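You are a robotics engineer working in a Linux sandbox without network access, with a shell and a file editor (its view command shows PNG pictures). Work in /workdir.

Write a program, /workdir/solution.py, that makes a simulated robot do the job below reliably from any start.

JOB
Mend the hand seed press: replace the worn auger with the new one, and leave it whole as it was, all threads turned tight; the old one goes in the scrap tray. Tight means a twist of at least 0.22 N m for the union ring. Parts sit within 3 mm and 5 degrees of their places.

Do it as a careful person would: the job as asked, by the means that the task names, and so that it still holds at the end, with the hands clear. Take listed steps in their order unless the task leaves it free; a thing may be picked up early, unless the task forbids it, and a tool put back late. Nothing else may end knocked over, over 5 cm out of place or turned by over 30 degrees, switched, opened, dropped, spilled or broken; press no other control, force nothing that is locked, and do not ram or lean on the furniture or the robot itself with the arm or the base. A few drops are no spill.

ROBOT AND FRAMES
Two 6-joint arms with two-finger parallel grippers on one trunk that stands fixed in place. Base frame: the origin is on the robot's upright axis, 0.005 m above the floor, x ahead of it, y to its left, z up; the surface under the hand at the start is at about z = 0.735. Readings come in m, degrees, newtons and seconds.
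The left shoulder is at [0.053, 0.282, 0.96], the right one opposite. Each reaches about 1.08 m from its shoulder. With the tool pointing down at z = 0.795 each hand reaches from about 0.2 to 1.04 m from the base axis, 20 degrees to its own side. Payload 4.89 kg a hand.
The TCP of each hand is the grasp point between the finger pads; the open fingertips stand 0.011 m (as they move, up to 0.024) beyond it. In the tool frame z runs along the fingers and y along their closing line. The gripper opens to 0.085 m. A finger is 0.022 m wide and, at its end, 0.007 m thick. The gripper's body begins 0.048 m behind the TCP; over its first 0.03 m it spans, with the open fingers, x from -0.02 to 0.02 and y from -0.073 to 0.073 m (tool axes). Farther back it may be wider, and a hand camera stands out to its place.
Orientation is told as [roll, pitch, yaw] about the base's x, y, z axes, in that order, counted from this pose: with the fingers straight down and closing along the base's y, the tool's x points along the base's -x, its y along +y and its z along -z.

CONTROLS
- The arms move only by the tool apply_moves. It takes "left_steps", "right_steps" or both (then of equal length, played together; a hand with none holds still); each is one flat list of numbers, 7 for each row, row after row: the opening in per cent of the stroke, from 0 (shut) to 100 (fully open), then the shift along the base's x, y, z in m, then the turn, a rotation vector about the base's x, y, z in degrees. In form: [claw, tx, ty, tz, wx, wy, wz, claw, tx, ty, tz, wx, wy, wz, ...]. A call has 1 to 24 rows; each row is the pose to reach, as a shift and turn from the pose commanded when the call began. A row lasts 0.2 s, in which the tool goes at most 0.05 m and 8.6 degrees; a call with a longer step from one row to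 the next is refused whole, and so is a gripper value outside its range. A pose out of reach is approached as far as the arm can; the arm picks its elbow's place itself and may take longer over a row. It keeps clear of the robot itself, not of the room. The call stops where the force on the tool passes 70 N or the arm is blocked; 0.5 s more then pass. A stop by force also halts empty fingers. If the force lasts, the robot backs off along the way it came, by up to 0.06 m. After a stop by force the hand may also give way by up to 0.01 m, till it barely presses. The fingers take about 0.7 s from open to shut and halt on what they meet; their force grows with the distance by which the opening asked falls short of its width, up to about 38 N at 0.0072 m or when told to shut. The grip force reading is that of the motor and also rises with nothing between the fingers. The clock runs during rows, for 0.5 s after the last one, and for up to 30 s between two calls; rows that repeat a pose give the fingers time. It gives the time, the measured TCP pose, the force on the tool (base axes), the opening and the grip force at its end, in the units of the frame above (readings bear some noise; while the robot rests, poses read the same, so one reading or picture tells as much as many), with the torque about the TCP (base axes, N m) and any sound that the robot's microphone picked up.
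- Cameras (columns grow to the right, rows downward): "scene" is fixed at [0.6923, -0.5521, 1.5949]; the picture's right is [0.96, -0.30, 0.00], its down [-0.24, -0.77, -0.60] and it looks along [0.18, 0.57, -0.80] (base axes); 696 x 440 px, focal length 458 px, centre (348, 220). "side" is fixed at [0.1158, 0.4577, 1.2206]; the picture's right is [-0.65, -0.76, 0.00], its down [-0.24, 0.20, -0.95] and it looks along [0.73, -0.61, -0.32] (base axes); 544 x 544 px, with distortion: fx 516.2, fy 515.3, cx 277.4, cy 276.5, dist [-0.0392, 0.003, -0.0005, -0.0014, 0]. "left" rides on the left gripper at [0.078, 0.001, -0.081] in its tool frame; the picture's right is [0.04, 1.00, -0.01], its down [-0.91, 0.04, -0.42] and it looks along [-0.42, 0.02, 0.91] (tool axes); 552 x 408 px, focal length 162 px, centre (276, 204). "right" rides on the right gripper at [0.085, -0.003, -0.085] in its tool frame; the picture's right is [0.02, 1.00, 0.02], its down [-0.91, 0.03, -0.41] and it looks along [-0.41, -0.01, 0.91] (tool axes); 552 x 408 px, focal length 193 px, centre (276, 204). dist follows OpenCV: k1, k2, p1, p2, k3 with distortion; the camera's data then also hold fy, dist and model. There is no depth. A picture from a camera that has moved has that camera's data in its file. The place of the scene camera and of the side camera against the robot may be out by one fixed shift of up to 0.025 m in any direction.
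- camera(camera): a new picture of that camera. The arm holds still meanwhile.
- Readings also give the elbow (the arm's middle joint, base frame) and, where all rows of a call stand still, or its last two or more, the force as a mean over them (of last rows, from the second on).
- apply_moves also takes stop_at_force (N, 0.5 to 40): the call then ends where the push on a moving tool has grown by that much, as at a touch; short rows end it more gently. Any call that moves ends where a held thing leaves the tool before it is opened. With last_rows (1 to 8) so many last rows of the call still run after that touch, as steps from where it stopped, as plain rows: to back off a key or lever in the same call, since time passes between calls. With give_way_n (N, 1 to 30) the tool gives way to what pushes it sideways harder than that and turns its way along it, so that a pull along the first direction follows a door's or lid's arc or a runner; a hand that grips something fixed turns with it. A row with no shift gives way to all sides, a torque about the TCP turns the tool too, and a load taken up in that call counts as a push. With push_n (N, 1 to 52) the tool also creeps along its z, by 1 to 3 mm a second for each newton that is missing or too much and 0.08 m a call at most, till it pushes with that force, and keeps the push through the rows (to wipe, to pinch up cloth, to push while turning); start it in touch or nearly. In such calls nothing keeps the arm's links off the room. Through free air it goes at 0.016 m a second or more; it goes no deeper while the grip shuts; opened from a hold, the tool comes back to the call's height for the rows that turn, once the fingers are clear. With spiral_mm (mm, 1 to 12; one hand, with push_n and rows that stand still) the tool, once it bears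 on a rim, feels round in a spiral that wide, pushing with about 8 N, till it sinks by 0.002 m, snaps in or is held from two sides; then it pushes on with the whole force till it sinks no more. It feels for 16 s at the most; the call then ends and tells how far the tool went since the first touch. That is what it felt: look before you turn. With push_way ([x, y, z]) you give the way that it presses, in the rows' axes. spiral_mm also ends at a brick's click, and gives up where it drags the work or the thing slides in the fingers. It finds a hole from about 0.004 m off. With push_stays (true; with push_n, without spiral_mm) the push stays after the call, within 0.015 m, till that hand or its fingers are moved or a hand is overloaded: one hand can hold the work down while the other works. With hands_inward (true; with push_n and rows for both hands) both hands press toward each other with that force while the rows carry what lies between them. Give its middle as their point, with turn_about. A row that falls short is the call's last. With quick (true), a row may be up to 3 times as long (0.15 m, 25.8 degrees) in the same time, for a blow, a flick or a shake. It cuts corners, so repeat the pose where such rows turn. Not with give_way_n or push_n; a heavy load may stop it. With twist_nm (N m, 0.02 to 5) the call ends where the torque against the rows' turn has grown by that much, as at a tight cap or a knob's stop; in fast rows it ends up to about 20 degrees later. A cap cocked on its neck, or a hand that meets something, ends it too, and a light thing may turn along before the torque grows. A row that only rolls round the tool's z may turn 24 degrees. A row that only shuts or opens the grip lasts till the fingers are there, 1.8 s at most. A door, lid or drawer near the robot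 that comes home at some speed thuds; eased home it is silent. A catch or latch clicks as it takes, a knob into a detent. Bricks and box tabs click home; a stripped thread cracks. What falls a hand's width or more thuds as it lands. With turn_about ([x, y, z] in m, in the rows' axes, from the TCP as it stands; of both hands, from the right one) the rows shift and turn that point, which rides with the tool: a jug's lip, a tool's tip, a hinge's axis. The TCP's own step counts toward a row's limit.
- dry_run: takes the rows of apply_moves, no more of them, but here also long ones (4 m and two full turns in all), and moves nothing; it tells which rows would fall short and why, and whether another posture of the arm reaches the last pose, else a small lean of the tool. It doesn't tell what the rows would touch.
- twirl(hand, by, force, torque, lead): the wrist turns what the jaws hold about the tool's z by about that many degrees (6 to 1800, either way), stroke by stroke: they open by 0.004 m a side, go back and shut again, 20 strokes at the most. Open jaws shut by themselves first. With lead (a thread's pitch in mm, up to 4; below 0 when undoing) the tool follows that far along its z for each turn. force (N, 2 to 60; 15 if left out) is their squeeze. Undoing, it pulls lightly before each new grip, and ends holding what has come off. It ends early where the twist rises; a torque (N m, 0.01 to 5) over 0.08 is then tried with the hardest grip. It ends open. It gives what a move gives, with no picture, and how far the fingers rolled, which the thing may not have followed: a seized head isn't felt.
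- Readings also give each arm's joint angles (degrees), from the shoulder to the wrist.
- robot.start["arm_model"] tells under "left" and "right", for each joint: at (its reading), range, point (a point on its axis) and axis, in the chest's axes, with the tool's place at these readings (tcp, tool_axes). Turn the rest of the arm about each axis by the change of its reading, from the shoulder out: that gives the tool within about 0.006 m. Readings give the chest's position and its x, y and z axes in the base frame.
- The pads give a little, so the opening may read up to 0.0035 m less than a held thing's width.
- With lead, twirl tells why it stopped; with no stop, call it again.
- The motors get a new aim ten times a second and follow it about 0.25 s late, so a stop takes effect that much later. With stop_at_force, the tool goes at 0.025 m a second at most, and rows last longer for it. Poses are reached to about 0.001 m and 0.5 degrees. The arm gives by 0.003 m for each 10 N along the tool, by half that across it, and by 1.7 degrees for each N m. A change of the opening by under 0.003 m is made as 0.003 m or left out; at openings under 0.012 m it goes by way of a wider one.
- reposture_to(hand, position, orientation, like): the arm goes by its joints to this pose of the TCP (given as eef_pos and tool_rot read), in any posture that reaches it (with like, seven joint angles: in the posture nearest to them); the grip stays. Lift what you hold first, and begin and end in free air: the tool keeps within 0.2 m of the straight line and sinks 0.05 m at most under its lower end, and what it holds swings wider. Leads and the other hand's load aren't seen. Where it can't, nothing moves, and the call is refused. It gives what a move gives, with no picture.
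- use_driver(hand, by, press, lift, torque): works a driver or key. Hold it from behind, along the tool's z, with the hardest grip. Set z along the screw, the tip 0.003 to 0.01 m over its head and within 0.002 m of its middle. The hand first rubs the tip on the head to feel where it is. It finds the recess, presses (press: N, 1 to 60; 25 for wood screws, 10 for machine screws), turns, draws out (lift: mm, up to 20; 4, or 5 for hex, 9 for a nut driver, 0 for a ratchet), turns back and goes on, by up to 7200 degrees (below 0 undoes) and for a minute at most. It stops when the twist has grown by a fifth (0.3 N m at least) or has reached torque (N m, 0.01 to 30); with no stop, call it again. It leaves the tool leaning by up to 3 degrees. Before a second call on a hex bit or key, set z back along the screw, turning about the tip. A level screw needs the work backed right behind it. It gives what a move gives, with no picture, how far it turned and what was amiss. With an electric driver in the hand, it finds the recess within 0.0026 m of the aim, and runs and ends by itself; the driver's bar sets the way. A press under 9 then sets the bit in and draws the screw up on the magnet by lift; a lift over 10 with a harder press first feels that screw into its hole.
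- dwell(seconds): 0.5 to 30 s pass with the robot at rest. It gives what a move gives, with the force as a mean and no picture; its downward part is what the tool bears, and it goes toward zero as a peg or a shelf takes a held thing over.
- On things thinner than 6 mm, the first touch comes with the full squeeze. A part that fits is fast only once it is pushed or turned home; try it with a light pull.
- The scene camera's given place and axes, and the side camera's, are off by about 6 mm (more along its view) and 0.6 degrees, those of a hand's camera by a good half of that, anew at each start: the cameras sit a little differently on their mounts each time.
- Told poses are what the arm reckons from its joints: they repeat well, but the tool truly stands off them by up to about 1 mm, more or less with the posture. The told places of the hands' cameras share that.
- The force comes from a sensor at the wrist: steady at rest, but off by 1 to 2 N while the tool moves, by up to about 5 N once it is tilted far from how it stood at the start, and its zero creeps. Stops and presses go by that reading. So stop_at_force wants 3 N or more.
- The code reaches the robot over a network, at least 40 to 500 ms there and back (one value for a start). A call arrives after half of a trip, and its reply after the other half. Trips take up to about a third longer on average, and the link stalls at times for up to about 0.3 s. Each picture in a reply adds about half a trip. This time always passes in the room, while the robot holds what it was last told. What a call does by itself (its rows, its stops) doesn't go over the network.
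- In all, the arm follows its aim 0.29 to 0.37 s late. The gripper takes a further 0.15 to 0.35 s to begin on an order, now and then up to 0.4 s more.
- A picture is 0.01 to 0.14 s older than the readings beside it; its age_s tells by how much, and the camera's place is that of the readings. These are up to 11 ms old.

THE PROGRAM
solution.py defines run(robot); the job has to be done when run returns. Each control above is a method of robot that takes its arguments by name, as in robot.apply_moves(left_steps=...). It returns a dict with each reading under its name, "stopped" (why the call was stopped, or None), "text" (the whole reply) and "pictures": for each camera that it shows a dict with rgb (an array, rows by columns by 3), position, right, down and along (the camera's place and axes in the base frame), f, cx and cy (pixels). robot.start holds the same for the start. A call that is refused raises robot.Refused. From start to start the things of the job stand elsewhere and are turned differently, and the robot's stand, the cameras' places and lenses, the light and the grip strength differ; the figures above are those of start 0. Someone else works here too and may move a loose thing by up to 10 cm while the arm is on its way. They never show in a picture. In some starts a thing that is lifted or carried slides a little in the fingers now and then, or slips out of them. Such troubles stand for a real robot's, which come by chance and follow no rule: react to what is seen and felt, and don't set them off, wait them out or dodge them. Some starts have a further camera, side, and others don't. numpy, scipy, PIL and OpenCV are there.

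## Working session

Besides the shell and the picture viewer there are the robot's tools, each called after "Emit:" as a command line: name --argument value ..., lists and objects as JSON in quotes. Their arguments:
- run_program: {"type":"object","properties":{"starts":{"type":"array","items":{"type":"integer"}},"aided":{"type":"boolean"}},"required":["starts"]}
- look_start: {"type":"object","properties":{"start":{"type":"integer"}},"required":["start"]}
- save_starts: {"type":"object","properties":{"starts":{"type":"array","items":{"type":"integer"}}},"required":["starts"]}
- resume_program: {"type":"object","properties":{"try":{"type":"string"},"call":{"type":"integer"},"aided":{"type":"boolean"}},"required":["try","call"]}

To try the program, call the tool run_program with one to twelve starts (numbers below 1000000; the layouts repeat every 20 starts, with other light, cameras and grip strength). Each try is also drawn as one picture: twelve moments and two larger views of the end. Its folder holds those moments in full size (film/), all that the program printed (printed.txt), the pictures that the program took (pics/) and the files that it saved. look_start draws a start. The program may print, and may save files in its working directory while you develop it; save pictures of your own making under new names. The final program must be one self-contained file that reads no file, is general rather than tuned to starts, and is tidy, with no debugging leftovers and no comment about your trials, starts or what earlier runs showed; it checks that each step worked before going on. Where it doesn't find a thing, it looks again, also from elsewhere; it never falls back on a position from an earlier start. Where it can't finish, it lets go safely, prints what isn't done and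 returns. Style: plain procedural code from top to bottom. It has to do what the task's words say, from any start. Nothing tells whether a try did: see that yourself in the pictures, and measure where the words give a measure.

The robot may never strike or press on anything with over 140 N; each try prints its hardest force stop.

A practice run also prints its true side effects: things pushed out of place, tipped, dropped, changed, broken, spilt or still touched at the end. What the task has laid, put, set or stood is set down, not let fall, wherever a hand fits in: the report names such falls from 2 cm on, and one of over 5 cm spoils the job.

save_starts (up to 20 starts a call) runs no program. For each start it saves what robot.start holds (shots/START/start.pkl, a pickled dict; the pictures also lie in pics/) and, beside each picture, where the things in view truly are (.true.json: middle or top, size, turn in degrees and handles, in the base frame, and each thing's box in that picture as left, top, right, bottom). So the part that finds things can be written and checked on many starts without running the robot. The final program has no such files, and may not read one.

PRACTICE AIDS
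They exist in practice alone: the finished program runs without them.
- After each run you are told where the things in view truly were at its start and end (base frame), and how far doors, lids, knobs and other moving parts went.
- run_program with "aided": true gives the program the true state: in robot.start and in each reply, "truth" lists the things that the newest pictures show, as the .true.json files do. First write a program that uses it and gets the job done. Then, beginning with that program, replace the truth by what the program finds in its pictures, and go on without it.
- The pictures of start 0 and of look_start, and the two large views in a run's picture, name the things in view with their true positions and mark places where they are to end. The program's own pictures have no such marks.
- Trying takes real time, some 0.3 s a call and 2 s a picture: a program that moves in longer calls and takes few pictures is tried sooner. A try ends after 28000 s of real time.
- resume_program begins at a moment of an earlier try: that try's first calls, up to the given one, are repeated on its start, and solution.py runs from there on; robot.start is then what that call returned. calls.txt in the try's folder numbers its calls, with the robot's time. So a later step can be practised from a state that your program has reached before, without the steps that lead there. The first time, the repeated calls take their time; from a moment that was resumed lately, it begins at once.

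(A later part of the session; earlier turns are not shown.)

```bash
    """Which of the points lie neither under nor behind the leaflet."""
    if job.leaflet is None:
        return np.ones(len(points), bool)
    offsets, yaw = points[:, :2] - job.leaflet[:2], job.leaflet[2]
    return (offsets @ heading(yaw)[:2] < 0) | (abs(offsets @ heading(yaw + 90)[:2]) > job.leaflet[3] / 2)


def find_tray(job, views, middle, reach, yaws):
    """Fit the scrap tray's rim near the middle given. Returns whether it is there."""
    def match(view, guess):
        rim = edge_match(view, on_rectangles(view, guess[:, :2], job.bench + guess[:, 5], guess[:, 2], guess[:, 3:5]))
        rim[0] -= beyond(guess[:, 3:], [0.165, 0.098, 0.028], [0.21, 0.13, 0.038])
        return rim

    guesses = spread_out(*around(middle, reach, 0.014), yaws, [0.186], [0.114], [0.033])
    guesses = guesses[in_front(job, guesses) & (np.linalg.norm(guesses[:, :2] - job.press[:2], axis=1) > 0.1)]
    distance = np.mean([view.origin[2] for view in views]) - job.bench
    best, score = best_match(views, match, guesses, [1, 1, 700, 1, 1, 0.5], [0.007, 0.003, 0.0015], distance)
    if score < 0.42:
        return False
    job.tray = SimpleNamespace(centre=np.append(best[:2], job.bench + 0.004), yaw=best[2], size=best[3:5])
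    sides = heading(best[2] + np.array([0, 90])) * best[3:5, None] / 2
    corners = job.tray.centre + 0.026 * UP + np.array([[1, 1], [1, -1], [-1, -1], [-1, 1]]) @ sides
    job.obstacles["tray"] = [(corners[index - 1], corners[index], 0.006) for index in range(4)]
    return True


def rod_match(job, part, view, feet, axes, hidden=-1.0, stripes=0.0):
    """edge_match for the part's outline above the hidden height, with weight on an auger's stripes."""
    outline = part.outline[part.outline[:, 0, 0] > hidden]
    result = edge_match(view, on_rods(view, feet, axes, job.scale, outline[::2 if stripes else 1]))
    if stripes and part is not job.barrel:
        result[0] += stripes * flight_match(view, feet, axes, job.scale)
    return result


def fit_rod(job, part, views, guesses, freedom, blurs, distance, **look):
    """Fit the part from guesses of its middle and axis. Returns its score, foot and axis."""
    def match(view, guess):
        axes = unit(guess[:, 3:])
        return rod_match(job, part, view, guess[:, :3] - axes * part.length / 2, axes, **look)

    best, score = best_match(views, match, guesses, freedom, blurs, distance)
    return score, best[:3] - unit(best[3:]) * part.length / 2, unit(best[3:])


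def on_press(job, part):
    return part.axis[2] > 0.95 and np.linalg.norm((part.foot - job.press)[:2]) < 0.015


def middle_of(part):
    return part.foot + part.axis * part.length / 2


def note_place(job, part, foot, axis):
    part.foot, part.axis, part.lost = foot, axis, False
    job.obstacles[part.name] = [] if on_press(job, part) else [(foot, foot + axis * part.length, part.girth / 2 + 0.006)]


def spot_part(job, part, views, middle, reach, lying=True, passed=()):
    """Note the likeliest place of the part in views from above, away from the places passed."""
    others = [middle_of(other) for other in (job.new, job.worn, job.barrel)
              if other is not part and other.name in job.obstacles and not on_press(job, other)]

    def open_places(step, *ranges):
        guesses = spread_out(*around(middle, reach, step), *ranges)
        for place in [*others, *passed]:
            guesses = guesses[np.linalg.norm(guesses[:, :2] - place[:2], axis=1) > 0.03]
        return guesses[in_front(job, guesses)]

    guesses = open_places(0.004, [job.bench + 0.008 + part.length / 2], [0], [0], [1])
    guesses = np.vstack([guesses, [*(job.press + (part.seat + part.length / 2) * UP), *UP]])
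    fits = [fit_rod(job, part, views, guesses, [1, 1, 0, 0, 0, 0], [0.003, 0.002, 0.001], 0.35, stripes=0.7)]
    if lying:
        guesses = open_places(0.011, [job.bench + part.girth / 2 + 0.003], np.arange(0, 360, 360 / 19))
        guesses = np.column_stack([guesses[:, :3], heading(guesses[:, 3])])
        fits.append(fit_rod(job, part, views, guesses, [1, 1, 1, 15, 15, 15], [0.004, 0.003, 0.002, 0.001], 0.35,
                            stripes=0.7))
    score, foot, axis = max(fits, key=lambda fit: fit[0])
    note_place(job, part, foot, axis)
    return score


def refine_part(job, part, views, reach):
    """Fit the part closely to near views. Returns whether it is there."""
    middle = middle_of(part)
    if part.axis[2] > 0.9:
        guesses = spread_out(*around(middle, reach, 0.003), *np.append(middle[2], part.axis)[:, None])
        hidden = -1 if part is job.barrel else 0.06 if on_press(job, part) else 0.04
        score, foot, axis = fit_rod(job, part, views, guesses, [1, 1, 0, 4, 4, 0], [0.002, 0.001], 0.17, hidden=hidden)
    else:
        places = spread_out(*around(middle, reach, 0.004), middle[2] + np.array([-0.005, 0, 0.005]))
        guesses = [[*place, *(way * part.axis)] for place in places for way in (1, -1)]
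        score, foot, axis = fit_rod(job, part, views, guesses, [1, 1, 1, 15, 15, 15], [0.003, 0.002, 0.001], 0.17)
    if score > 0.2:
        note_place(job, part, foot, axis)
    return score > 0.2


def check_hold(job, hand, views):
    """Measure in the hand's own views how far the load has slid or swung in the fingers."""
    load = job.load[hand]
    height, angle, depth = load.hold

    def match(view, guess):
        feet, axes = held_rod(*guess[:, :3].T)
        feet[:, 1] = guess[:, 3]
        tool = axes_of(view.pose)
        result = rod_match(job, load.part, view, view.pose[:3] + feet @ tool.T, axes @ tool.T)
        result[0] -= 0.012 * np.log1p(((guess - [*load.hold, 0]) / [0.008, 1.5, 0.0015, 0.002]) ** 2).sum(axis=1)
        return result

    guesses = spread_out(height + np.arange(-0.012, 0.046, 0.003), angle + np.arange(-30, 31, 3), [depth], [0])
    best, score = best_match(views, match, guesses, [1, 700, 0.7, 0.5], [0.002, 0.0012, 0.0007], 0.13)
    if score < 0.12:
        raise Trouble(f"the {load.part.name} cannot be made out in the fingers")
    load.hold = best[:3]


def slot_turn(job, view, foot):
    """The bearing of one of the ten slots of the barrel, standing upright at this foot."""
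    quarters = np.arange(-0.39, 0.4, 0.02)
    marks = spread_out(np.arange(0.032, 0.06, 0.002), [BARREL_WIDTH / 2], quarters)
    grey = sample(view.grey, on_rods(view, foot[None], UP, job.scale, marks)).reshape(-1, len(quarters))
    wave = np.sum(grey.mean() - grey, axis=0) @ np.exp(10j * quarters * np.pi / 2)
    return bearing(view.origin - foot) + np.degrees(np.angle(wave)) / 10


def press_levels(job, views):
    """How far the union ring and the barrel's top stand above their places in a closed press."""
    is_ring = BARREL_OUTLINE[:, 0, 0] < 0.01
    foot = job.press + job.barrel.seat * UP
    guesses = foot + np.outer(np.arange(-0.004, 0.015, 0.001), UP)
    return np.array([
        best_match(views, lambda view, feet: edge_match(view, on_rods(view, feet, UP, job.scale, outline)),
                   guesses, [0.5, 0.5, 1], [0.0015, 0.0007], 0.17)[0][2] - foot[2]
        for outline in (BARREL_OUTLINE[is_ring], BARREL_OUTLINE[~is_ring])])

E
cat > p3_job.py <<'E'

# ---------------------------------------------------------------- taking and setting down

def grip_poses(part, hold, swings):
    """Poses that hold the part as given, swung round its axis by each of the angles."""
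    foot, axis = held_rod(*hold)
    across = unit(np.cross(part.axis, [1, 0, 0] if part.axis[2] > 0.7 else -UP))
    first = Rotation.align_vectors([part.axis, across], [axis, [0, 1, 0]])[0]
    turns = Rotation.from_rotvec(np.outer(swings, part.axis), degrees=True) * first
    angles = (turns * Rotation.from_matrix(FINGERS_DOWN)).as_euler("ZXY", degrees=True) * [1, 1, -1]
    return np.column_stack([part.foot - turns.apply(foot), angles])


def plan_grip(job, hand, part):
    """The hold, the swing round the part's axis and the opening with which the hand can take it."""
    standing = part.axis[2] > 0.7
    height, angle, depth = part.hold
    if not standing:
        height, depth = height + 0.008 * (0, 1, 2, 0.5)[part.misses % 4], max(depth, 0.029 - part.width / 2)
    opening = part.width + (0.034 if standing else 0.02)
    swings = np.arange(-180, 180, 5) + 0.1
    options = [(np.array([height, way * angle, depth]), swing) for way in (1, -1) for swing in swings]
    poses = np.vstack([grip_poses(part, (height, way * angle, depth), swings) for way in (1, -1)])
    ignore = [part.name, "bench"] + ["press"] * int(on_press(job, part))
    margins = np.min([room(job, hand, some, ignore, opening)
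                      for some in (poses, backed_off(poses), shifted(poses, 0.12 * UP))], axis=0)
    costs = abs(poses[:, 3] - natural_yaw(hand, part.foot)) + 6 * abs(poses[:, 4])
    best = choose(np.where(abs(poses[:, 4]) < 32, margins, -1), costs + np.repeat([0, 90], len(swings)))
    if best is None:
        raise Trouble(f"the {hand} hand has no room to grip the {part.name}")
    return *options[best], opening


def look_closely(job, hand, part):
    """Look at the part from three sides and fit it. Returns the views, or None if it isn't there."""
    hold, swing, _ = plan_grip(job, hand, part)
    poses = []
    for side in (-1, 1, 0):
        near = grip_poses(part, hold, swing + side * np.array([40, 30, 20]))
        options = np.vstack([backed_off(near, 0.09), shifted(backed_off(near, 0.09), 0.06 * UP)])
        best = choose(room(job, hand, options, opening=STROKE), np.arange(len(options)))
        poses += [] if best is None else [options[best]]
    job.opening[hand] = STROKE
    views = look_from(job, hand, poses)
    return views if len(views) > 1 and refine_part(job, part, views, 0.018) else None


def look_over(job, hand, point):
    """Three views from above of the bench round the point."""
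    x, y = np.clip(point[0], 0.55, 0.8), np.clip(point[1], -0.3, 0.32)
    tilt = job.load[hand].hold[1] / 2 if job.load[hand] else 5
    poses = np.array([[x + ahead, y + aside, job.bench + 0.28, natural_yaw(hand, point), 0, tilt + more]
                      for ahead, aside, more in ((0, -0.1, 0), (-0.08, 0, 15), (0, 0.1, 0))])
    for _ in range(6):
        tight = room(job, hand, poses, load=job.load[hand]) < 0.02
        poses[tight, :3] += 0.2 * ([0.55, 0.2 * SIDE[hand], job.bench + 0.33] - poses[tight, :3])
    views = look_from(job, hand, poses)
    if not views:
        raise Trouble(f"the {hand} hand has no room to look round")
    return views


def locate(job, hand, part):
    """Find the part where it was last seen, else in ever wider circles. Returns near views of it."""
    views = None if part.lost else look_closely(job, hand, part)
    last, above, passed = part.foot.copy(), [], []
    for shift, reach in (((0, 0), 0.15), ((-0.1, 0), 0.25), ((0, 0.2), 0.35), ((0, -0.2), 0.45)):
        if views:
            break
        part.lost = True
        job.opening[hand] = STROKE
        above += look_over(job, hand, last + [*shift, 0])
        spot_part(job, part, above, last, reach, passed=passed)
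        views = look_closely(job, hand, part)
        passed.append(middle_of(part))
    if not views:
        part.foot, part.lost = last, True
        raise Trouble(f"the {part.name} cannot be found")
    return views


def free_hand(job, part):
    """The hand that holds the part, else the empty hand that is better placed to take it."""
    holding = [hand for hand in SIDE if job.load[hand] and job.load[hand].part is part]
    empty = [hand for hand in SIDE if not job.load[hand]]
    if not holding and not empty:
        holding = [part.hand]
        set_aside(job, part.hand)
    liked = part.hand if part.misses % 3 < 2 else other_hand(part.hand)
    hand = holding[0] if holding else liked if liked in empty else empty[0]
    park(job, other_hand(hand))
    return hand


def take(job, part):
    """Have the part in a hand, lifted clear of where it was. Returns the hand."""
    hand = free_hand(job, part)
    if job.load[hand]:
        return hand
    try:
        views = locate(job, hand, part)
        hold, swing, opening = plan_grip(job, hand, part)
        pose = grip_poses(part, hold, [swing])[0]
        travel(job, hand, backed_off(pose))
        set_jaws(job, hand, opening)
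        if feel(job, hand, (pose - job.aim[hand])[:3], 6, 0.005):
            move(job, hand, backed_off(job.aim[hand], 0.001))
            hold[2] += np.linalg.norm((pose - job.aim[hand])[:3])
            if part.axis[2] > 0.7 or hold[2] > 0.024:
                raise Trouble(f"the hand met something on its way to the {part.name}")
        elif part.axis[2] > 0.7:
            if not refine_part(job, part, views + 2 * [snap(job, hand)], 0.003):
                raise Trouble(f"the {part.name} has been moved")
            move(job, hand, grip_poses(part, hold, [swing])[0])
        set_jaws(job, hand, 0)
        if abs(gap_of(job, hand) - part.width) > 0.004:
            raise Trouble(f"the {part.name} is not between the fingers")
    except Trouble:
        part.misses += 1
        raise
    job.load[hand] = SimpleNamespace(part=part, hold=hold, yaw=job.aim[hand][3])
    job.obstacles.pop(part.name, None)
    way = part.axis if part.axis[2] > 0.7 else UP
    start = job.aim[hand]
    if feel(job, hand, 0.09 * way, 18, 0.005) and job.aim[hand][2] < start[2] + 0.08:
        feel(job, hand, (start - job.aim[hand])[:3], 25)
        job.load[hand] = None
        raise Trouble(f"the {part.name} is stuck")
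    move(job, hand, shifted(job.aim[hand], (0.08 if part is job.barrel else 0.04) * UP), 0.015)
    return hand


def release(job, hand):
    """Open the fingers, note where the load now is and draw the hand away."""
    load, pose = job.load[hand], measured(job, hand)
    foot, axis = held_rod(*load.hold)
    job.load[hand] = None
    note_place(job, load.part, pose[:3] + axes_of(pose) @ foot, axes_of(pose) @ axis)
    standing = load.part.axis[2] > 0.7
    set_jaws(job, hand, load.part.width + (0.03 if standing else 0.012))
    move(job, hand, backed_off(job.aim[hand]) if standing else shifted(job.aim[hand], 0.09 * UP), 0.015)


def lying_pose(load, point, yaw, lean=0.0):
    """The pose in which the load lies level with its middle on the point."""
    foot, axis = held_rod(*load.hold)
    return pose_at(point + load.part.girth / 2 * UP, foot + axis * load.part.length / 2,
                   wrap(yaw), load.hold[1] - 90 * np.sign(load.hold[1]), lean)


def standing_pose(load, point, yaw):
    """The pose in which the load stands upright with its foot on the point."""
    return pose_at(point, held_rod(*load.hold)[0], yaw, load.hold[1])


def set_down(job, hand, pose):
    """From above the pose, lower the load until it is borne, and let go."""
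    move(job, hand, shifted(pose, 0.06 * UP), 0.015)
    if not feel(job, hand, -0.07 * UP, 6) or job.aim[hand][2] > pose[2] + 0.018:
        raise Trouble(f"the {job.load[hand].part.name} does not come to rest where it should")
    release(job, hand)


def set_aside(job, hand):
    """Put the load on a free spot of the bench near the press: the barrel standing, an auger lying."""
    load = job.load[hand]
    options = list(product((-0.16, -0.1, 0), np.arange(-0.4, 0.41, 0.05), (-90, -45, 0, 45, 90)))
    place = standing_pose if load.part is job.barrel else lying_pose
    poses = np.array([place(load, job.press + [ahead, aside, 0], yaw) for ahead, aside, yaw in options])
    sunk = SimpleNamespace(**{**vars(job), "bench": job.bench - 1})
    margins = np.minimum(room(sunk, hand, poses, load=load), room(job, hand, shifted(poses, 0.12 * UP), load=load))
    best = choose(margins, [abs(aside) + ahead for ahead, aside, _ in options], 0.07)
    if best is None:
        raise Trouble(f"there is no room to put the {load.part.name} down")
    travel(job, hand, shifted(poses[best], 0.12 * UP))
    set_down(job, hand, poses[best])


def foot_height(job, hand):
    pose = measured(job, hand)
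    return pose[2] + axes_of(pose)[2] @ held_rod(*job.load[hand].hold)[0] - job.bench


def hover_over_press(job, hand, top, yaw):
    """Bring the load upright over the press's top, and see there how it sits in the fingers."""
    load = job.load[hand]
    views = []
    for rise, swing in ((0.1, 12), (0.07, 0)):
        travel(job, hand, standing_pose(load, job.press + (top + rise) * UP, yaw - swing * np.sign(yaw)))
        views.append(snap(job, hand))
    check_hold(job, hand, views)
    return views[-1]


def lower_onto_press(job, hand, top, yaw, slack):
    """Lower the load to within the slack of its seat, feeling round wherever it lands on a rim."""
    load = job.load[hand]
    move(job, hand, standing_pose(load, job.press + (top + 0.03) * UP, yaw), 0.015)
    for _ in range(3):
        feel(job, hand, (load.part.seat - 0.012 - foot_height(job, hand)) * UP, 8)
        if foot_height(job, hand) < load.part.seat + slack:
            return True
        play(job, hand, [job.aim[hand]] * 2, push_n=10, push_way=[0, 0, -1], spiral_mm=7)
    return foot_height(job, hand) < load.part.seat + slack


# ---------------------------------------------------------------- turning the union ring

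def ring_pose(job, yaw, undone):
    """The grip on the ring when that has been turned so far up its thread."""
    height = (RING_HEIGHT + THREAD_PITCH * max(undone, 0) / 360) * job.scale
    return pose_at(job.press + (height + 0.005) * UP, [0, 0, 0.008], yaw, 51)


def swing_round_ring(job, hand, yaw):
    """Swing the open jaws to the yaw. Returns what the wrist's torque sensor reads there unloaded."""
    set_jaws(job, hand, RING_WIDTH * job.scale + 0.018)
    resync(job, hand)
    yaws = np.linspace(job.aim[hand][3], yaw, 2 + int(abs(yaw - job.aim[hand][3]) / 7.5))
    play(job, hand, [ring_pose(job, at, job.undone) for at in [*yaws[1:], yaw]])
    resync(job, hand)
    move(job, hand, ring_pose(job, yaw, job.undone))
    return job.reading[hand + "_wrist_torque"][2]


def grip_ring(job, hand):
    """Shut the jaws on the ring. Where it draws the hand aside, the press's axis is put right."""
    set_jaws(job, hand, 0)
    if abs(gap_of(job, hand) - RING_WIDTH * job.scale) > 0.006:
        raise Trouble("the union ring is not between the fingers")
    across = heading(job.aim[hand][3] + 90)
    job.press = job.press + 0.6 * across * (across @ (measured(job, hand) - job.aim[hand])[:3])


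def turn_ring(job, hand, yaw, pace, **limits):
    """Turn the gripped ring until the hand is at the yaw, following the thread's lead."""
    start = job.aim[hand][3]
    yaws = np.linspace(start, yaw, 2 + int(abs(yaw - start) / pace))[1:]
    stopped = play(job, hand, [ring_pose(job, at, job.undone + at - start) for at in yaws], **limits)
    job.undone += job.aim[hand][3] - start
    return stopped


def go_to_ring(job):
    """Bring a hand's open jaws round the ring. Returns the hand, its range of yaws and a view."""
    sweeps = {}
    for hand in ("right", "left"):
        park(job, other_hand(hand))
        sweeps[hand] = free_sweep(job, hand, lambda yaw: ring_pose(job, yaw, 0))
        if np.ptp(sweeps[hand]) >= 45:
            break
    hand = max(sweeps, key=lambda name: np.ptp(sweeps[name]))
    low, high = sweeps[hand]
    if high - low < 20:
        raise Trouble("there is no room to turn the union ring")
    park(job, other_hand(hand))
    pose = ring_pose(job, (low + high) / 2, job.undone)
    job.opening[hand] = STROKE
    travel(job, hand, backed_off(pose))
    view = snap(job, hand)
    if feel(job, hand, (pose - job.aim[hand])[:3], 8, 0.005):
        raise Trouble("the hand met something on its way to the union ring")
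    return hand, low, high, view


def leave_ring(job, hand, yaw):
    swing_round_ring(job, hand, yaw)
    move(job, hand, backed_off(job.aim[hand]), 0.02)


def wind_up_ring(job, hand, low, high):
    """Wind the ring on in small steps. Returns whether it stands the full twist without turning.

    The pads bear most where they climb the ring's corners, so the steps span a whole facet.
    """
    yaws = np.arange(high, max(low, high - 36), -1.5)
    unloaded = [swing_round_ring(job, hand, yaw) for yaw in (yaws[-1], high)]
    grip_ring(job, hand)
    twists = [0.0]
    for yaw in yaws[1:]:
        turn_ring(job, hand, yaw, 0.6)
        twists.append(job.reading[hand + "_wrist_torque"][2] - np.interp(yaw, (yaws[-1], high), unloaded))
        if min(twists[-2:]) > RING_TWIST:
            return True
    return False


# ---------------------------------------------------------------- the steps of the job

def survey(job):
    """Look over the bench with both hands and find the press, the tray and the new auger."""
    aside = 0.06 * len(job.survey) / 8 * (-1) ** (len(job.survey) // 8)
    for hand, side in SIDE.items():
        park(job, other_hand(hand))
        job.survey += look_from(job, hand, [
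            [x, side * y + 0.03 + aside, job.bench + height, side * yaw, 0, tilt] for x, y, height, yaw, tilt
            in ((0.68, 0.2, 0.33, 30, 5), (0.66, 0.16, 0.28, -50, 35), (0.7, 0, 0.33, -30, 0), (0.6, -0.1, 0.3, 10, 25))])
    calibrate(job, job.survey[-16:])
    views = job.survey[-8:]
    find_press(job, views)
    find_leaflet(job, views)
    if not find_tray(job, views, job.press, 0.42, np.arange(-180, 0, 12)):
        raise Trouble("the scrap tray is not in sight")
    describe_parts(job)
    if spot_part(job, job.new, views, job.press, 0.38, lying=len(job.survey) > 8) < 0.36:
        raise Trouble("the new auger is not in sight")


def describe_parts(job):
    """Sizes of the loose parts, how each is held (as for held_rod) and by which hand for choice."""
    def part(name, outline, length, width, girth, seat, hold, hand):
        length, width, girth, seat = job.scale * np.array([length, width, girth, seat])
        return SimpleNamespace(name=name, outline=outline, length=length, width=width, girth=girth, seat=seat,
                               hold=hold, hand=hand, foot=job.press + seat * UP, axis=UP, lost=False, misses=0)

    auger = AUGER_OUTLINE, AUGER_LENGTH, AUGER_WIDTH, AUGER_WIDTH, AUGER_SEAT
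    over_neck = (NECK_TOP - AUGER_SEAT) * job.scale + 0.026
    job.new = part("new auger", *auger, (over_neck, 50, 0.006), "left")
    job.worn = part("worn auger", *auger, (over_neck - 0.003, 55, 0.011), "right")
    job.barrel = part("barrel", BARREL_OUTLINE, BARREL_LENGTH, BARREL_WIDTH, RING_WIDTH, NECK_TOP,
                      (0.05 * job.scale, 50, 0.004), "right")


def undo_ring(job):
    """Turn the ring stroke by stroke until a light pull lifts it."""
    hand, low, high, view = go_to_ring(job)
    if job.levels is None:
        job.levels, job.slots = press_levels(job, [view]), slot_turn(job, view, job.barrel.foot)
    for _ in range(int(2200 / (high - low))):
        swing_round_ring(job, hand, low)
        grip_ring(job, hand)
        turn_ring(job, hand, high, 7.5)
        pose, before = job.aim[hand], measured(job, hand)[2]
        move(job, hand, shifted(pose, 0.004 * UP), 0.002)
        lifted = measured(job, hand)[2] - before
        move(job, hand, pose, 0.002)
        if lifted > 0.0028:
            return leave_ring(job, hand, (low + high) / 2)
    raise Trouble("the union ring does not come off its thread")


def lift_barrel(job):
    """Lift the barrel, and the loose ring with it, off the press."""
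    try:
        take(job, job.barrel)
    except Trouble:
        if not job.barrel.lost and on_press(job, job.barrel):
            job.done.discard(undo_ring)
        raise
    set_press_top(job, AUGER_SEAT + AUGER_LENGTH)


def tray_pose(job, hand):
    """A pose that lays the hand's load along the scrap tray, or None if that is out of reach."""
    options = list(product((0, 180), (0, -12, 12, -24, 24), (0, -8, 8)))
    poses = np.array([lying_pose(job.load[hand], job.tray.centre, job.tray.yaw + flip + skew, lean)
                      for flip, skew, lean in options])
    margins = np.minimum(room(job, hand, shifted(poses, 0.005 * UP), ["bench"], 0.035),
                         room(job, hand, shifted(poses, 0.1 * UP)))
    costs = [abs(skew) + 4 * abs(lean) for _, skew, lean in options] + 0.1 * abs(poses[:, 3])
    best = choose(margins, costs, 0.008)
    return None if best is None else poses[best]


def check_tray(job, hand, views):
    """Make sure of the tray's place, looking round if the views don't show it where it was."""
    if not find_tray(job, views, job.tray.centre, 0.014, [job.tray.yaw]):
        views = look_over(job, hand, job.tray.centre)
        if not find_tray(job, views, job.tray.centre, 0.2, np.arange(-180, 0, 12)):
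            raise Trouble("the scrap tray cannot be found")


def remove_worn_auger(job):
    """Take the worn auger and lay it in the scrap tray, or aside if this hand can't reach that."""
    hand = take(job, job.worn)
    if fit_new_auger not in job.done:
        set_press_top(job, NECK_TOP)
    pose = tray_pose(job, hand)
    for _ in range(4):
        if pose is None:
            return set_aside(job, hand)
        travel(job, hand, shifted(pose, 0.1 * UP))
        views = [snap(job, hand)]
        check_hold(job, hand, views)
        check_tray(job, hand, views)
        pose = tray_pose(job, hand)
        if pose is not None and np.all(abs(shifted(pose, 0.1 * UP) - job.aim[hand]) < [0.02] * 3 + [15] * 3):
            return set_down(job, hand, pose)
    raise Trouble("the scrap tray does not stay in one place")


def fit_new_auger(job):
    """Stand the new auger in the press and turn it under a push until its square tang drops home."""
    hand = take(job, job.new)
    set_press_top(job, NECK_TOP)
    load, seat, top = job.load[hand], job.new.seat, NECK_TOP * job.scale

    def turned(yaw):
        return standing_pose(load, job.press + foot_height(job, hand) * UP, yaw)

    low, high = free_sweep(job, hand, lambda yaw: standing_pose(load, job.press + seat * UP, yaw))
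    hover_over_press(job, hand, top, low)
    if not lower_onto_press(job, hand, top, low, 0.02):
        raise Trouble("the new auger does not go into the press")
    while foot_height(job, hand) > seat + 0.005 and job.aim[hand][3] < high - 16:
        poses = [turned(job.aim[hand][3] + angle) for angle in range(2, 17, 2)]
        if play(job, hand, poses, push_n=7, push_way=[0, 0, -1]):
            break
    feel(job, hand, -0.012 * UP, 8)
    seated = foot_height(job, hand) < seat + 0.005
    if seated:
        # The tang has six degrees of play to either side: run it to one end and back to the middle.
        yaw = job.aim[hand][3]
        play(job, hand, [turned(yaw - angle) for angle in (3, 6, 9, 12, 15, 15, 15, 12, 10, 8.5, 8.5)])
    release(job, hand)
    set_press_top(job, AUGER_SEAT + AUGER_LENGTH + 0.011 * (not seated))
    if not seated:
        raise Trouble("the new auger's tang has not dropped into its socket")


def refit_barrel(job):
    """Lower the barrel over the auger, with its slots turned as they were."""
    hand = take(job, job.barrel)
    load, top = job.load[hand], (AUGER_SEAT + AUGER_LENGTH) * job.scale
    set_press_top(job, AUGER_SEAT + AUGER_LENGTH)
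    yaws = wrap(load.yaw + np.arange(-180, 180, 6))
    poses = [standing_pose(load, job.press + job.barrel.seat * UP, yaw) for yaw in yaws]
    best = choose(room(job, hand, poses, ["press"]), abs(yaws - load.yaw))
    if best is None:
        raise Trouble("there is no room to put the barrel back")
    view = hover_over_press(job, hand, top, yaws[best])
    slots = slot_turn(job, view, view.pose[:3] + axes_of(view.pose) @ held_rod(*load.hold)[0])
    if not lower_onto_press(job, hand, top, yaws[best] + wrap(10 * (job.slots - slots)) / 10, 0.003):
        job.done.discard(fit_new_auger)
        raise Trouble("the barrel does not go down onto the press")
    release(job, hand)
    set_press_top(job, NECK_TOP + BARREL_LENGTH)


def tighten_ring(job):
    """Run the ring down until it stands the full twist, and see that all sits as low as before."""
    hand, low, high, _ = go_to_ring(job)
    tight, free_at = False, job.undone
    while not tight and job.undone > -700:
        swing_round_ring(job, hand, high)
        grip_ring(job, hand)
        # Short runs keep the drift of the torque sensor well under the stop.
        stopped = any(turn_ring(job, hand, yaw, 4, twist_nm=0.4) for yaw in np.linspace(high, low, 5)[1:])
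        tight = (stopped or job.undone < 0) and wind_up_ring(job, hand, low, min(high, (low + high) / 2 + 18))
    job.undone = 0
    leave_ring(job, hand, (low + high) / 2)
    raised = press_levels(job, [snap(job, hand)]) - job.levels
    if not tight or raised.max() > 0.0022:
        job.undone = min(free_at, max(0, raised[0]) / THREAD_PITCH * 360)
        job.done -= {undo_ring, lift_barrel, refit_barrel, *[fit_new_auger] * int(raised[1] > 0.0022)}
        raise Trouble("the union ring does not close the press")


def check_scrap(job):
    """See that the worn auger lies in the scrap tray, and put it there if it doesn't."""
    hand = free_hand(job, job.worn)
    if not job.load[hand]:
        check_tray(job, hand, locate(job, hand, job.worn))
        ends = np.array([job.worn.foot, job.worn.foot + job.worn.axis * job.worn.length]) - job.tray.centre
        inside = abs(ends @ heading(job.tray.yaw + np.array([0, 90])).T) < job.tray.size / 2
        if inside.all() and ends[:, 2].max() < 0.026:
            return
    remove_worn_auger(job)
    raise Trouble("the worn auger was not yet in the scrap tray")


def find_lost_parts(job):
    for part in (job.barrel, job.worn, job.new):
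        if part and part.lost:
            locate(job, free_hand(job, part), part)


def stand_clear(job):
    """Put down whatever is still held and take both hands away from the work."""
    for hand in sorted(SIDE, key=lambda name: abs(job.aim[name][1])):
        for _ in range(3):
            try:
                if job.load[hand]:
                    set_aside(job, hand)
                park(job, hand)
                break
            except (Trouble, job.robot.Refused) as trouble:
                recover(job, trouble)


def recover(job, trouble):
    print("Trouble:", trouble)
    for hand in SIDE:
        try:
            withdraw(job, hand)
        except (Trouble, job.robot.Refused) as further:
            print("Trouble:", further)


def new_job(robot):
    job = SimpleNamespace(
        robot=robot, reading=dict(robot.start), bench=0.735, survey=[], obstacles={}, done=set(), undone=0,
        leaflet=None, levels=None, new=None, worn=None, barrel=None, load=dict.fromkeys(SIDE),
        opening=dict.fromkeys(SIDE, STROKE), mount=dict.fromkeys(SIDE, np.zeros(6)))
    job.aim = {hand: measured(job, hand) for hand in SIDE}
    return job


def run(robot):
    job = new_job(robot)
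    steps = {survey: "find the things on the bench", undo_ring: "undo the union ring",
             lift_barrel: "lift off the barrel", remove_worn_auger: "take out the worn auger",
             fit_new_auger: "fit the new auger", refit_barrel: "put the barrel back",
             tighten_ring: "tighten the union ring", check_scrap: "leave the worn auger in the scrap tray"}
    failures = dict.fromkeys(steps, 0)
    while len(job.done) < len(steps) and max(failures.values()) < 6:
        step = next(step for step in steps if step not in job.done)
        try:
            find_lost_parts(job)
            step(job)
            job.done.add(step)
        except (Trouble, robot.Refused) as trouble:
            failures[step] += 1
            recover(job, trouble)
    stand_clear(job)
    undone = [what for step, what in steps.items() if step not in job.done]
    print("Not done: " + "; ".join(undone) if undone else "The press is mended.")
E
cat > d_err.py <<'E'

# ---- dev: compare perception with truth
def _wrap(name,after):
    f=globals()[name]
    def g(*a,**k):
        DEV.scores=[]
        try: r=f(*a,**k)
        except Trouble: print('#',name,'FAILED',np.round(DEV.scores,2));raise
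        try: msg=after(r,*a,**k)
        except KeyError: msg=()
        print('#',name,np.round(DEV.scores,2),*msg);return r
    globals()[name]=g
_bm=best_match
def best_match(*a,**k):
    r=_bm(*a,**k);DEV.scores.append(r[1]);return r
def mm(v): return np.round(np.asarray(v)*1000,1)
def TT(part): return DEV.T['press barrel' if part.name=='barrel' else part.name]
def _part(r,job,part,*a,**k): return part.name,mm(middle_of(part)-TT(part)['centre']),'tilt %.1f/%s'%(np.degrees(np.arccos(part.axis[2])),TT(part)['tilt'])
def _hold(r,job,hand,views):
    l=job.load[hand];f,u=held_rod(*l.hold);p=measured(job,hand);e=p[:3]+axes_of(p)@(f+u*l.part.length/2)-(TT(l.part)['centre'] if DEV.T else 0)
    return l.part.name,'hold',np.round((l.hold-l.part.hold)*[1000,1,1000],1),'err',mm([e@heading(p[3]),e@heading(p[3]+90),e[2]]),DEV.T and TT(l.part)['tilt']
_wrap('find_press',lambda r,job,v:(mm(job.press[:2]-DEV.T['union ring']['centre'][:2]),'s %.3f'%(job.scale-DEV.T['new auger']['size'][2]/.134),'z',mm(job.bench+.004-DEV.T['scrap']['top'][2])))
_wrap('find_leaflet',lambda r,job,v:(job.leaflet,))
_wrap('find_tray',lambda r,job,*a:(r,)+((mm(job.tray.centre-DEV.T['scrap']['top']),round(job.tray.yaw-DEV.T['scrap']['yaw'],1)) if r else ()))
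_wrap('spot_part',_part);_wrap('refine_part',_part);_wrap('check_hold',_hold)
_wrap('slot_turn',lambda r,*a:(round(r,1),round((r-DEV.T['press barrel']['yaw'])%36,1)))
_wrap('press_levels',lambda r,*a:(mm(r),))
_wrap('lower_onto_press',lambda r,job,hand,*a:(r,mm(foot_height(job,hand)-job.load[hand].part.seat)))
_wrap('wind_up_ring',lambda r,job,*a:(r,round(job.undone)))
_wrap('free_sweep',lambda r,job,hand,f:(hand,np.round(r)))
E
python3 - <<'E'
s=open('/workdir/dev/d_log.py').read()
s=s.replace("s.r=robot;","s.r=robot;s.Refused=robot.Refused;").replace("('f','snap','look_from','look_at')","('f','g','snap','look_from')").replace("'real_run','move',","'real_run','move','g','<genexpr>',")
s=s.replace("'call':DEV.calls}","'call':DEV.calls,'job':{k:v for k,v in vars(DEV.job).items() if k not in('robot','reading','survey','done')}}")
open('/workdir/dev/d_log.py','w').write(s)
E
echo './mk.sh p0_head.py p1_move.py p2a_view.py p2b_match.py p2c_find.py p3_job.py "$@"' > all.sh; sed -i '1i cd /workdir/dev' all.sh; sh all.sh d_log.py d_err.py
cat > t8.py <<'E'
from ofl import *
ims=[]
for run in RUNS[int(sys.argv[1])::2]:
    job=calibrated(run);V=[getview(job,f) for f in sorted(glob.glob(run+'/x*dev_survey_[lr]*'))][:6]
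    job.press,job.scale=tru(V[0].T);job.leaflet=None
    t=time.time();find_leaflet(job,V);print(run[-2:],job.leaflet,round(time.time()-t),end=' | ')
    v=V[2];im=v.rgb.copy()
    for a,b,r in job.obstacles.get('leaflet',[]):cv2.polylines(im,[project(v,np.array([a,b])).astype(np.int32)],0,(0,0,255))
    ims.append(im[130:,80:480])
montage(ims,5,'ab'[int(sys.argv[1])]+'.png')
E
export OMP_NUM_THREADS=1 OPENBLAS_NUM_THREADS=1; python3 t8.py 0 > o0.txt 2>&1 & python3 t8.py 1 > o1.txt 2>&1; wait; cat o0.txt o1.txt
```

```text
1352 ../solution.py
t9 [ 0.897 -0.203 -3.912  0.414 22.641] 1 | 11 [  1.004   0.108 -20.864   0.402  31.036] 1 | 13 [ 0.851 -0.067  5.385  0.407 27.146] 1 | 15 [ 0.892  0.169 17.796  0.398 29.304] 1 | 17 [ 0.884  0.021  8.674  0.42  29.326] 1 | 19 [  0.963  -0.036 -12.913   0.422  27.504] 1 | 22 [  0.937   0.054 -13.696   0.284  27.268] 1 | 24 [ 0.908  0.136 -9.038  0.41  28.491] 1 | 26 [ 1.018 -0.213  6.299  0.432 31.24 ] 1 | 28 [ 0.998  0.043 13.387  0.395 26.062] 1 | 30 [  0.954  -0.17  -11.16    0.436  30.997] 1 | 32 [ 1.028  0.066  2.253  0.408 29.631] 1 | 38 [ 0.999  0.096  6.039  0.406 26.369] 1 | 10 [  0.953  -0.17  -11.384   0.436  31.849] 1 | 12 [ 1.026  0.069  2.086  0.402 26.897] 1 | 14 [ 0.924  0.241  7.21   0.419 26.869] 1 | 16 [ 1.043 -0.029 -1.195  0.432 26.117] 1 | 18 [ 0.999  0.095  6.063  0.407 27.329] 1 | 21 [ 0.865 -0.024 -0.079  0.462 29.026] 1 | 23 [ 0.96  -0.047 11.237  0.389 25.131] 1 | 25 [ 0.916 -0.098 13.676  0.396 24.589] 1 | 27 [ 1.013  0.087  9.683  0.451 30.199] 1 | 29 [ 0.9   -0.204 -3.827  0.414 23.094] 1 | 31 [  1.006   0.104 -18.602   0.404  29.513] 1 | 33 [ 0.853 -0.071  5.622  0.414 29.348] 1 | 
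```

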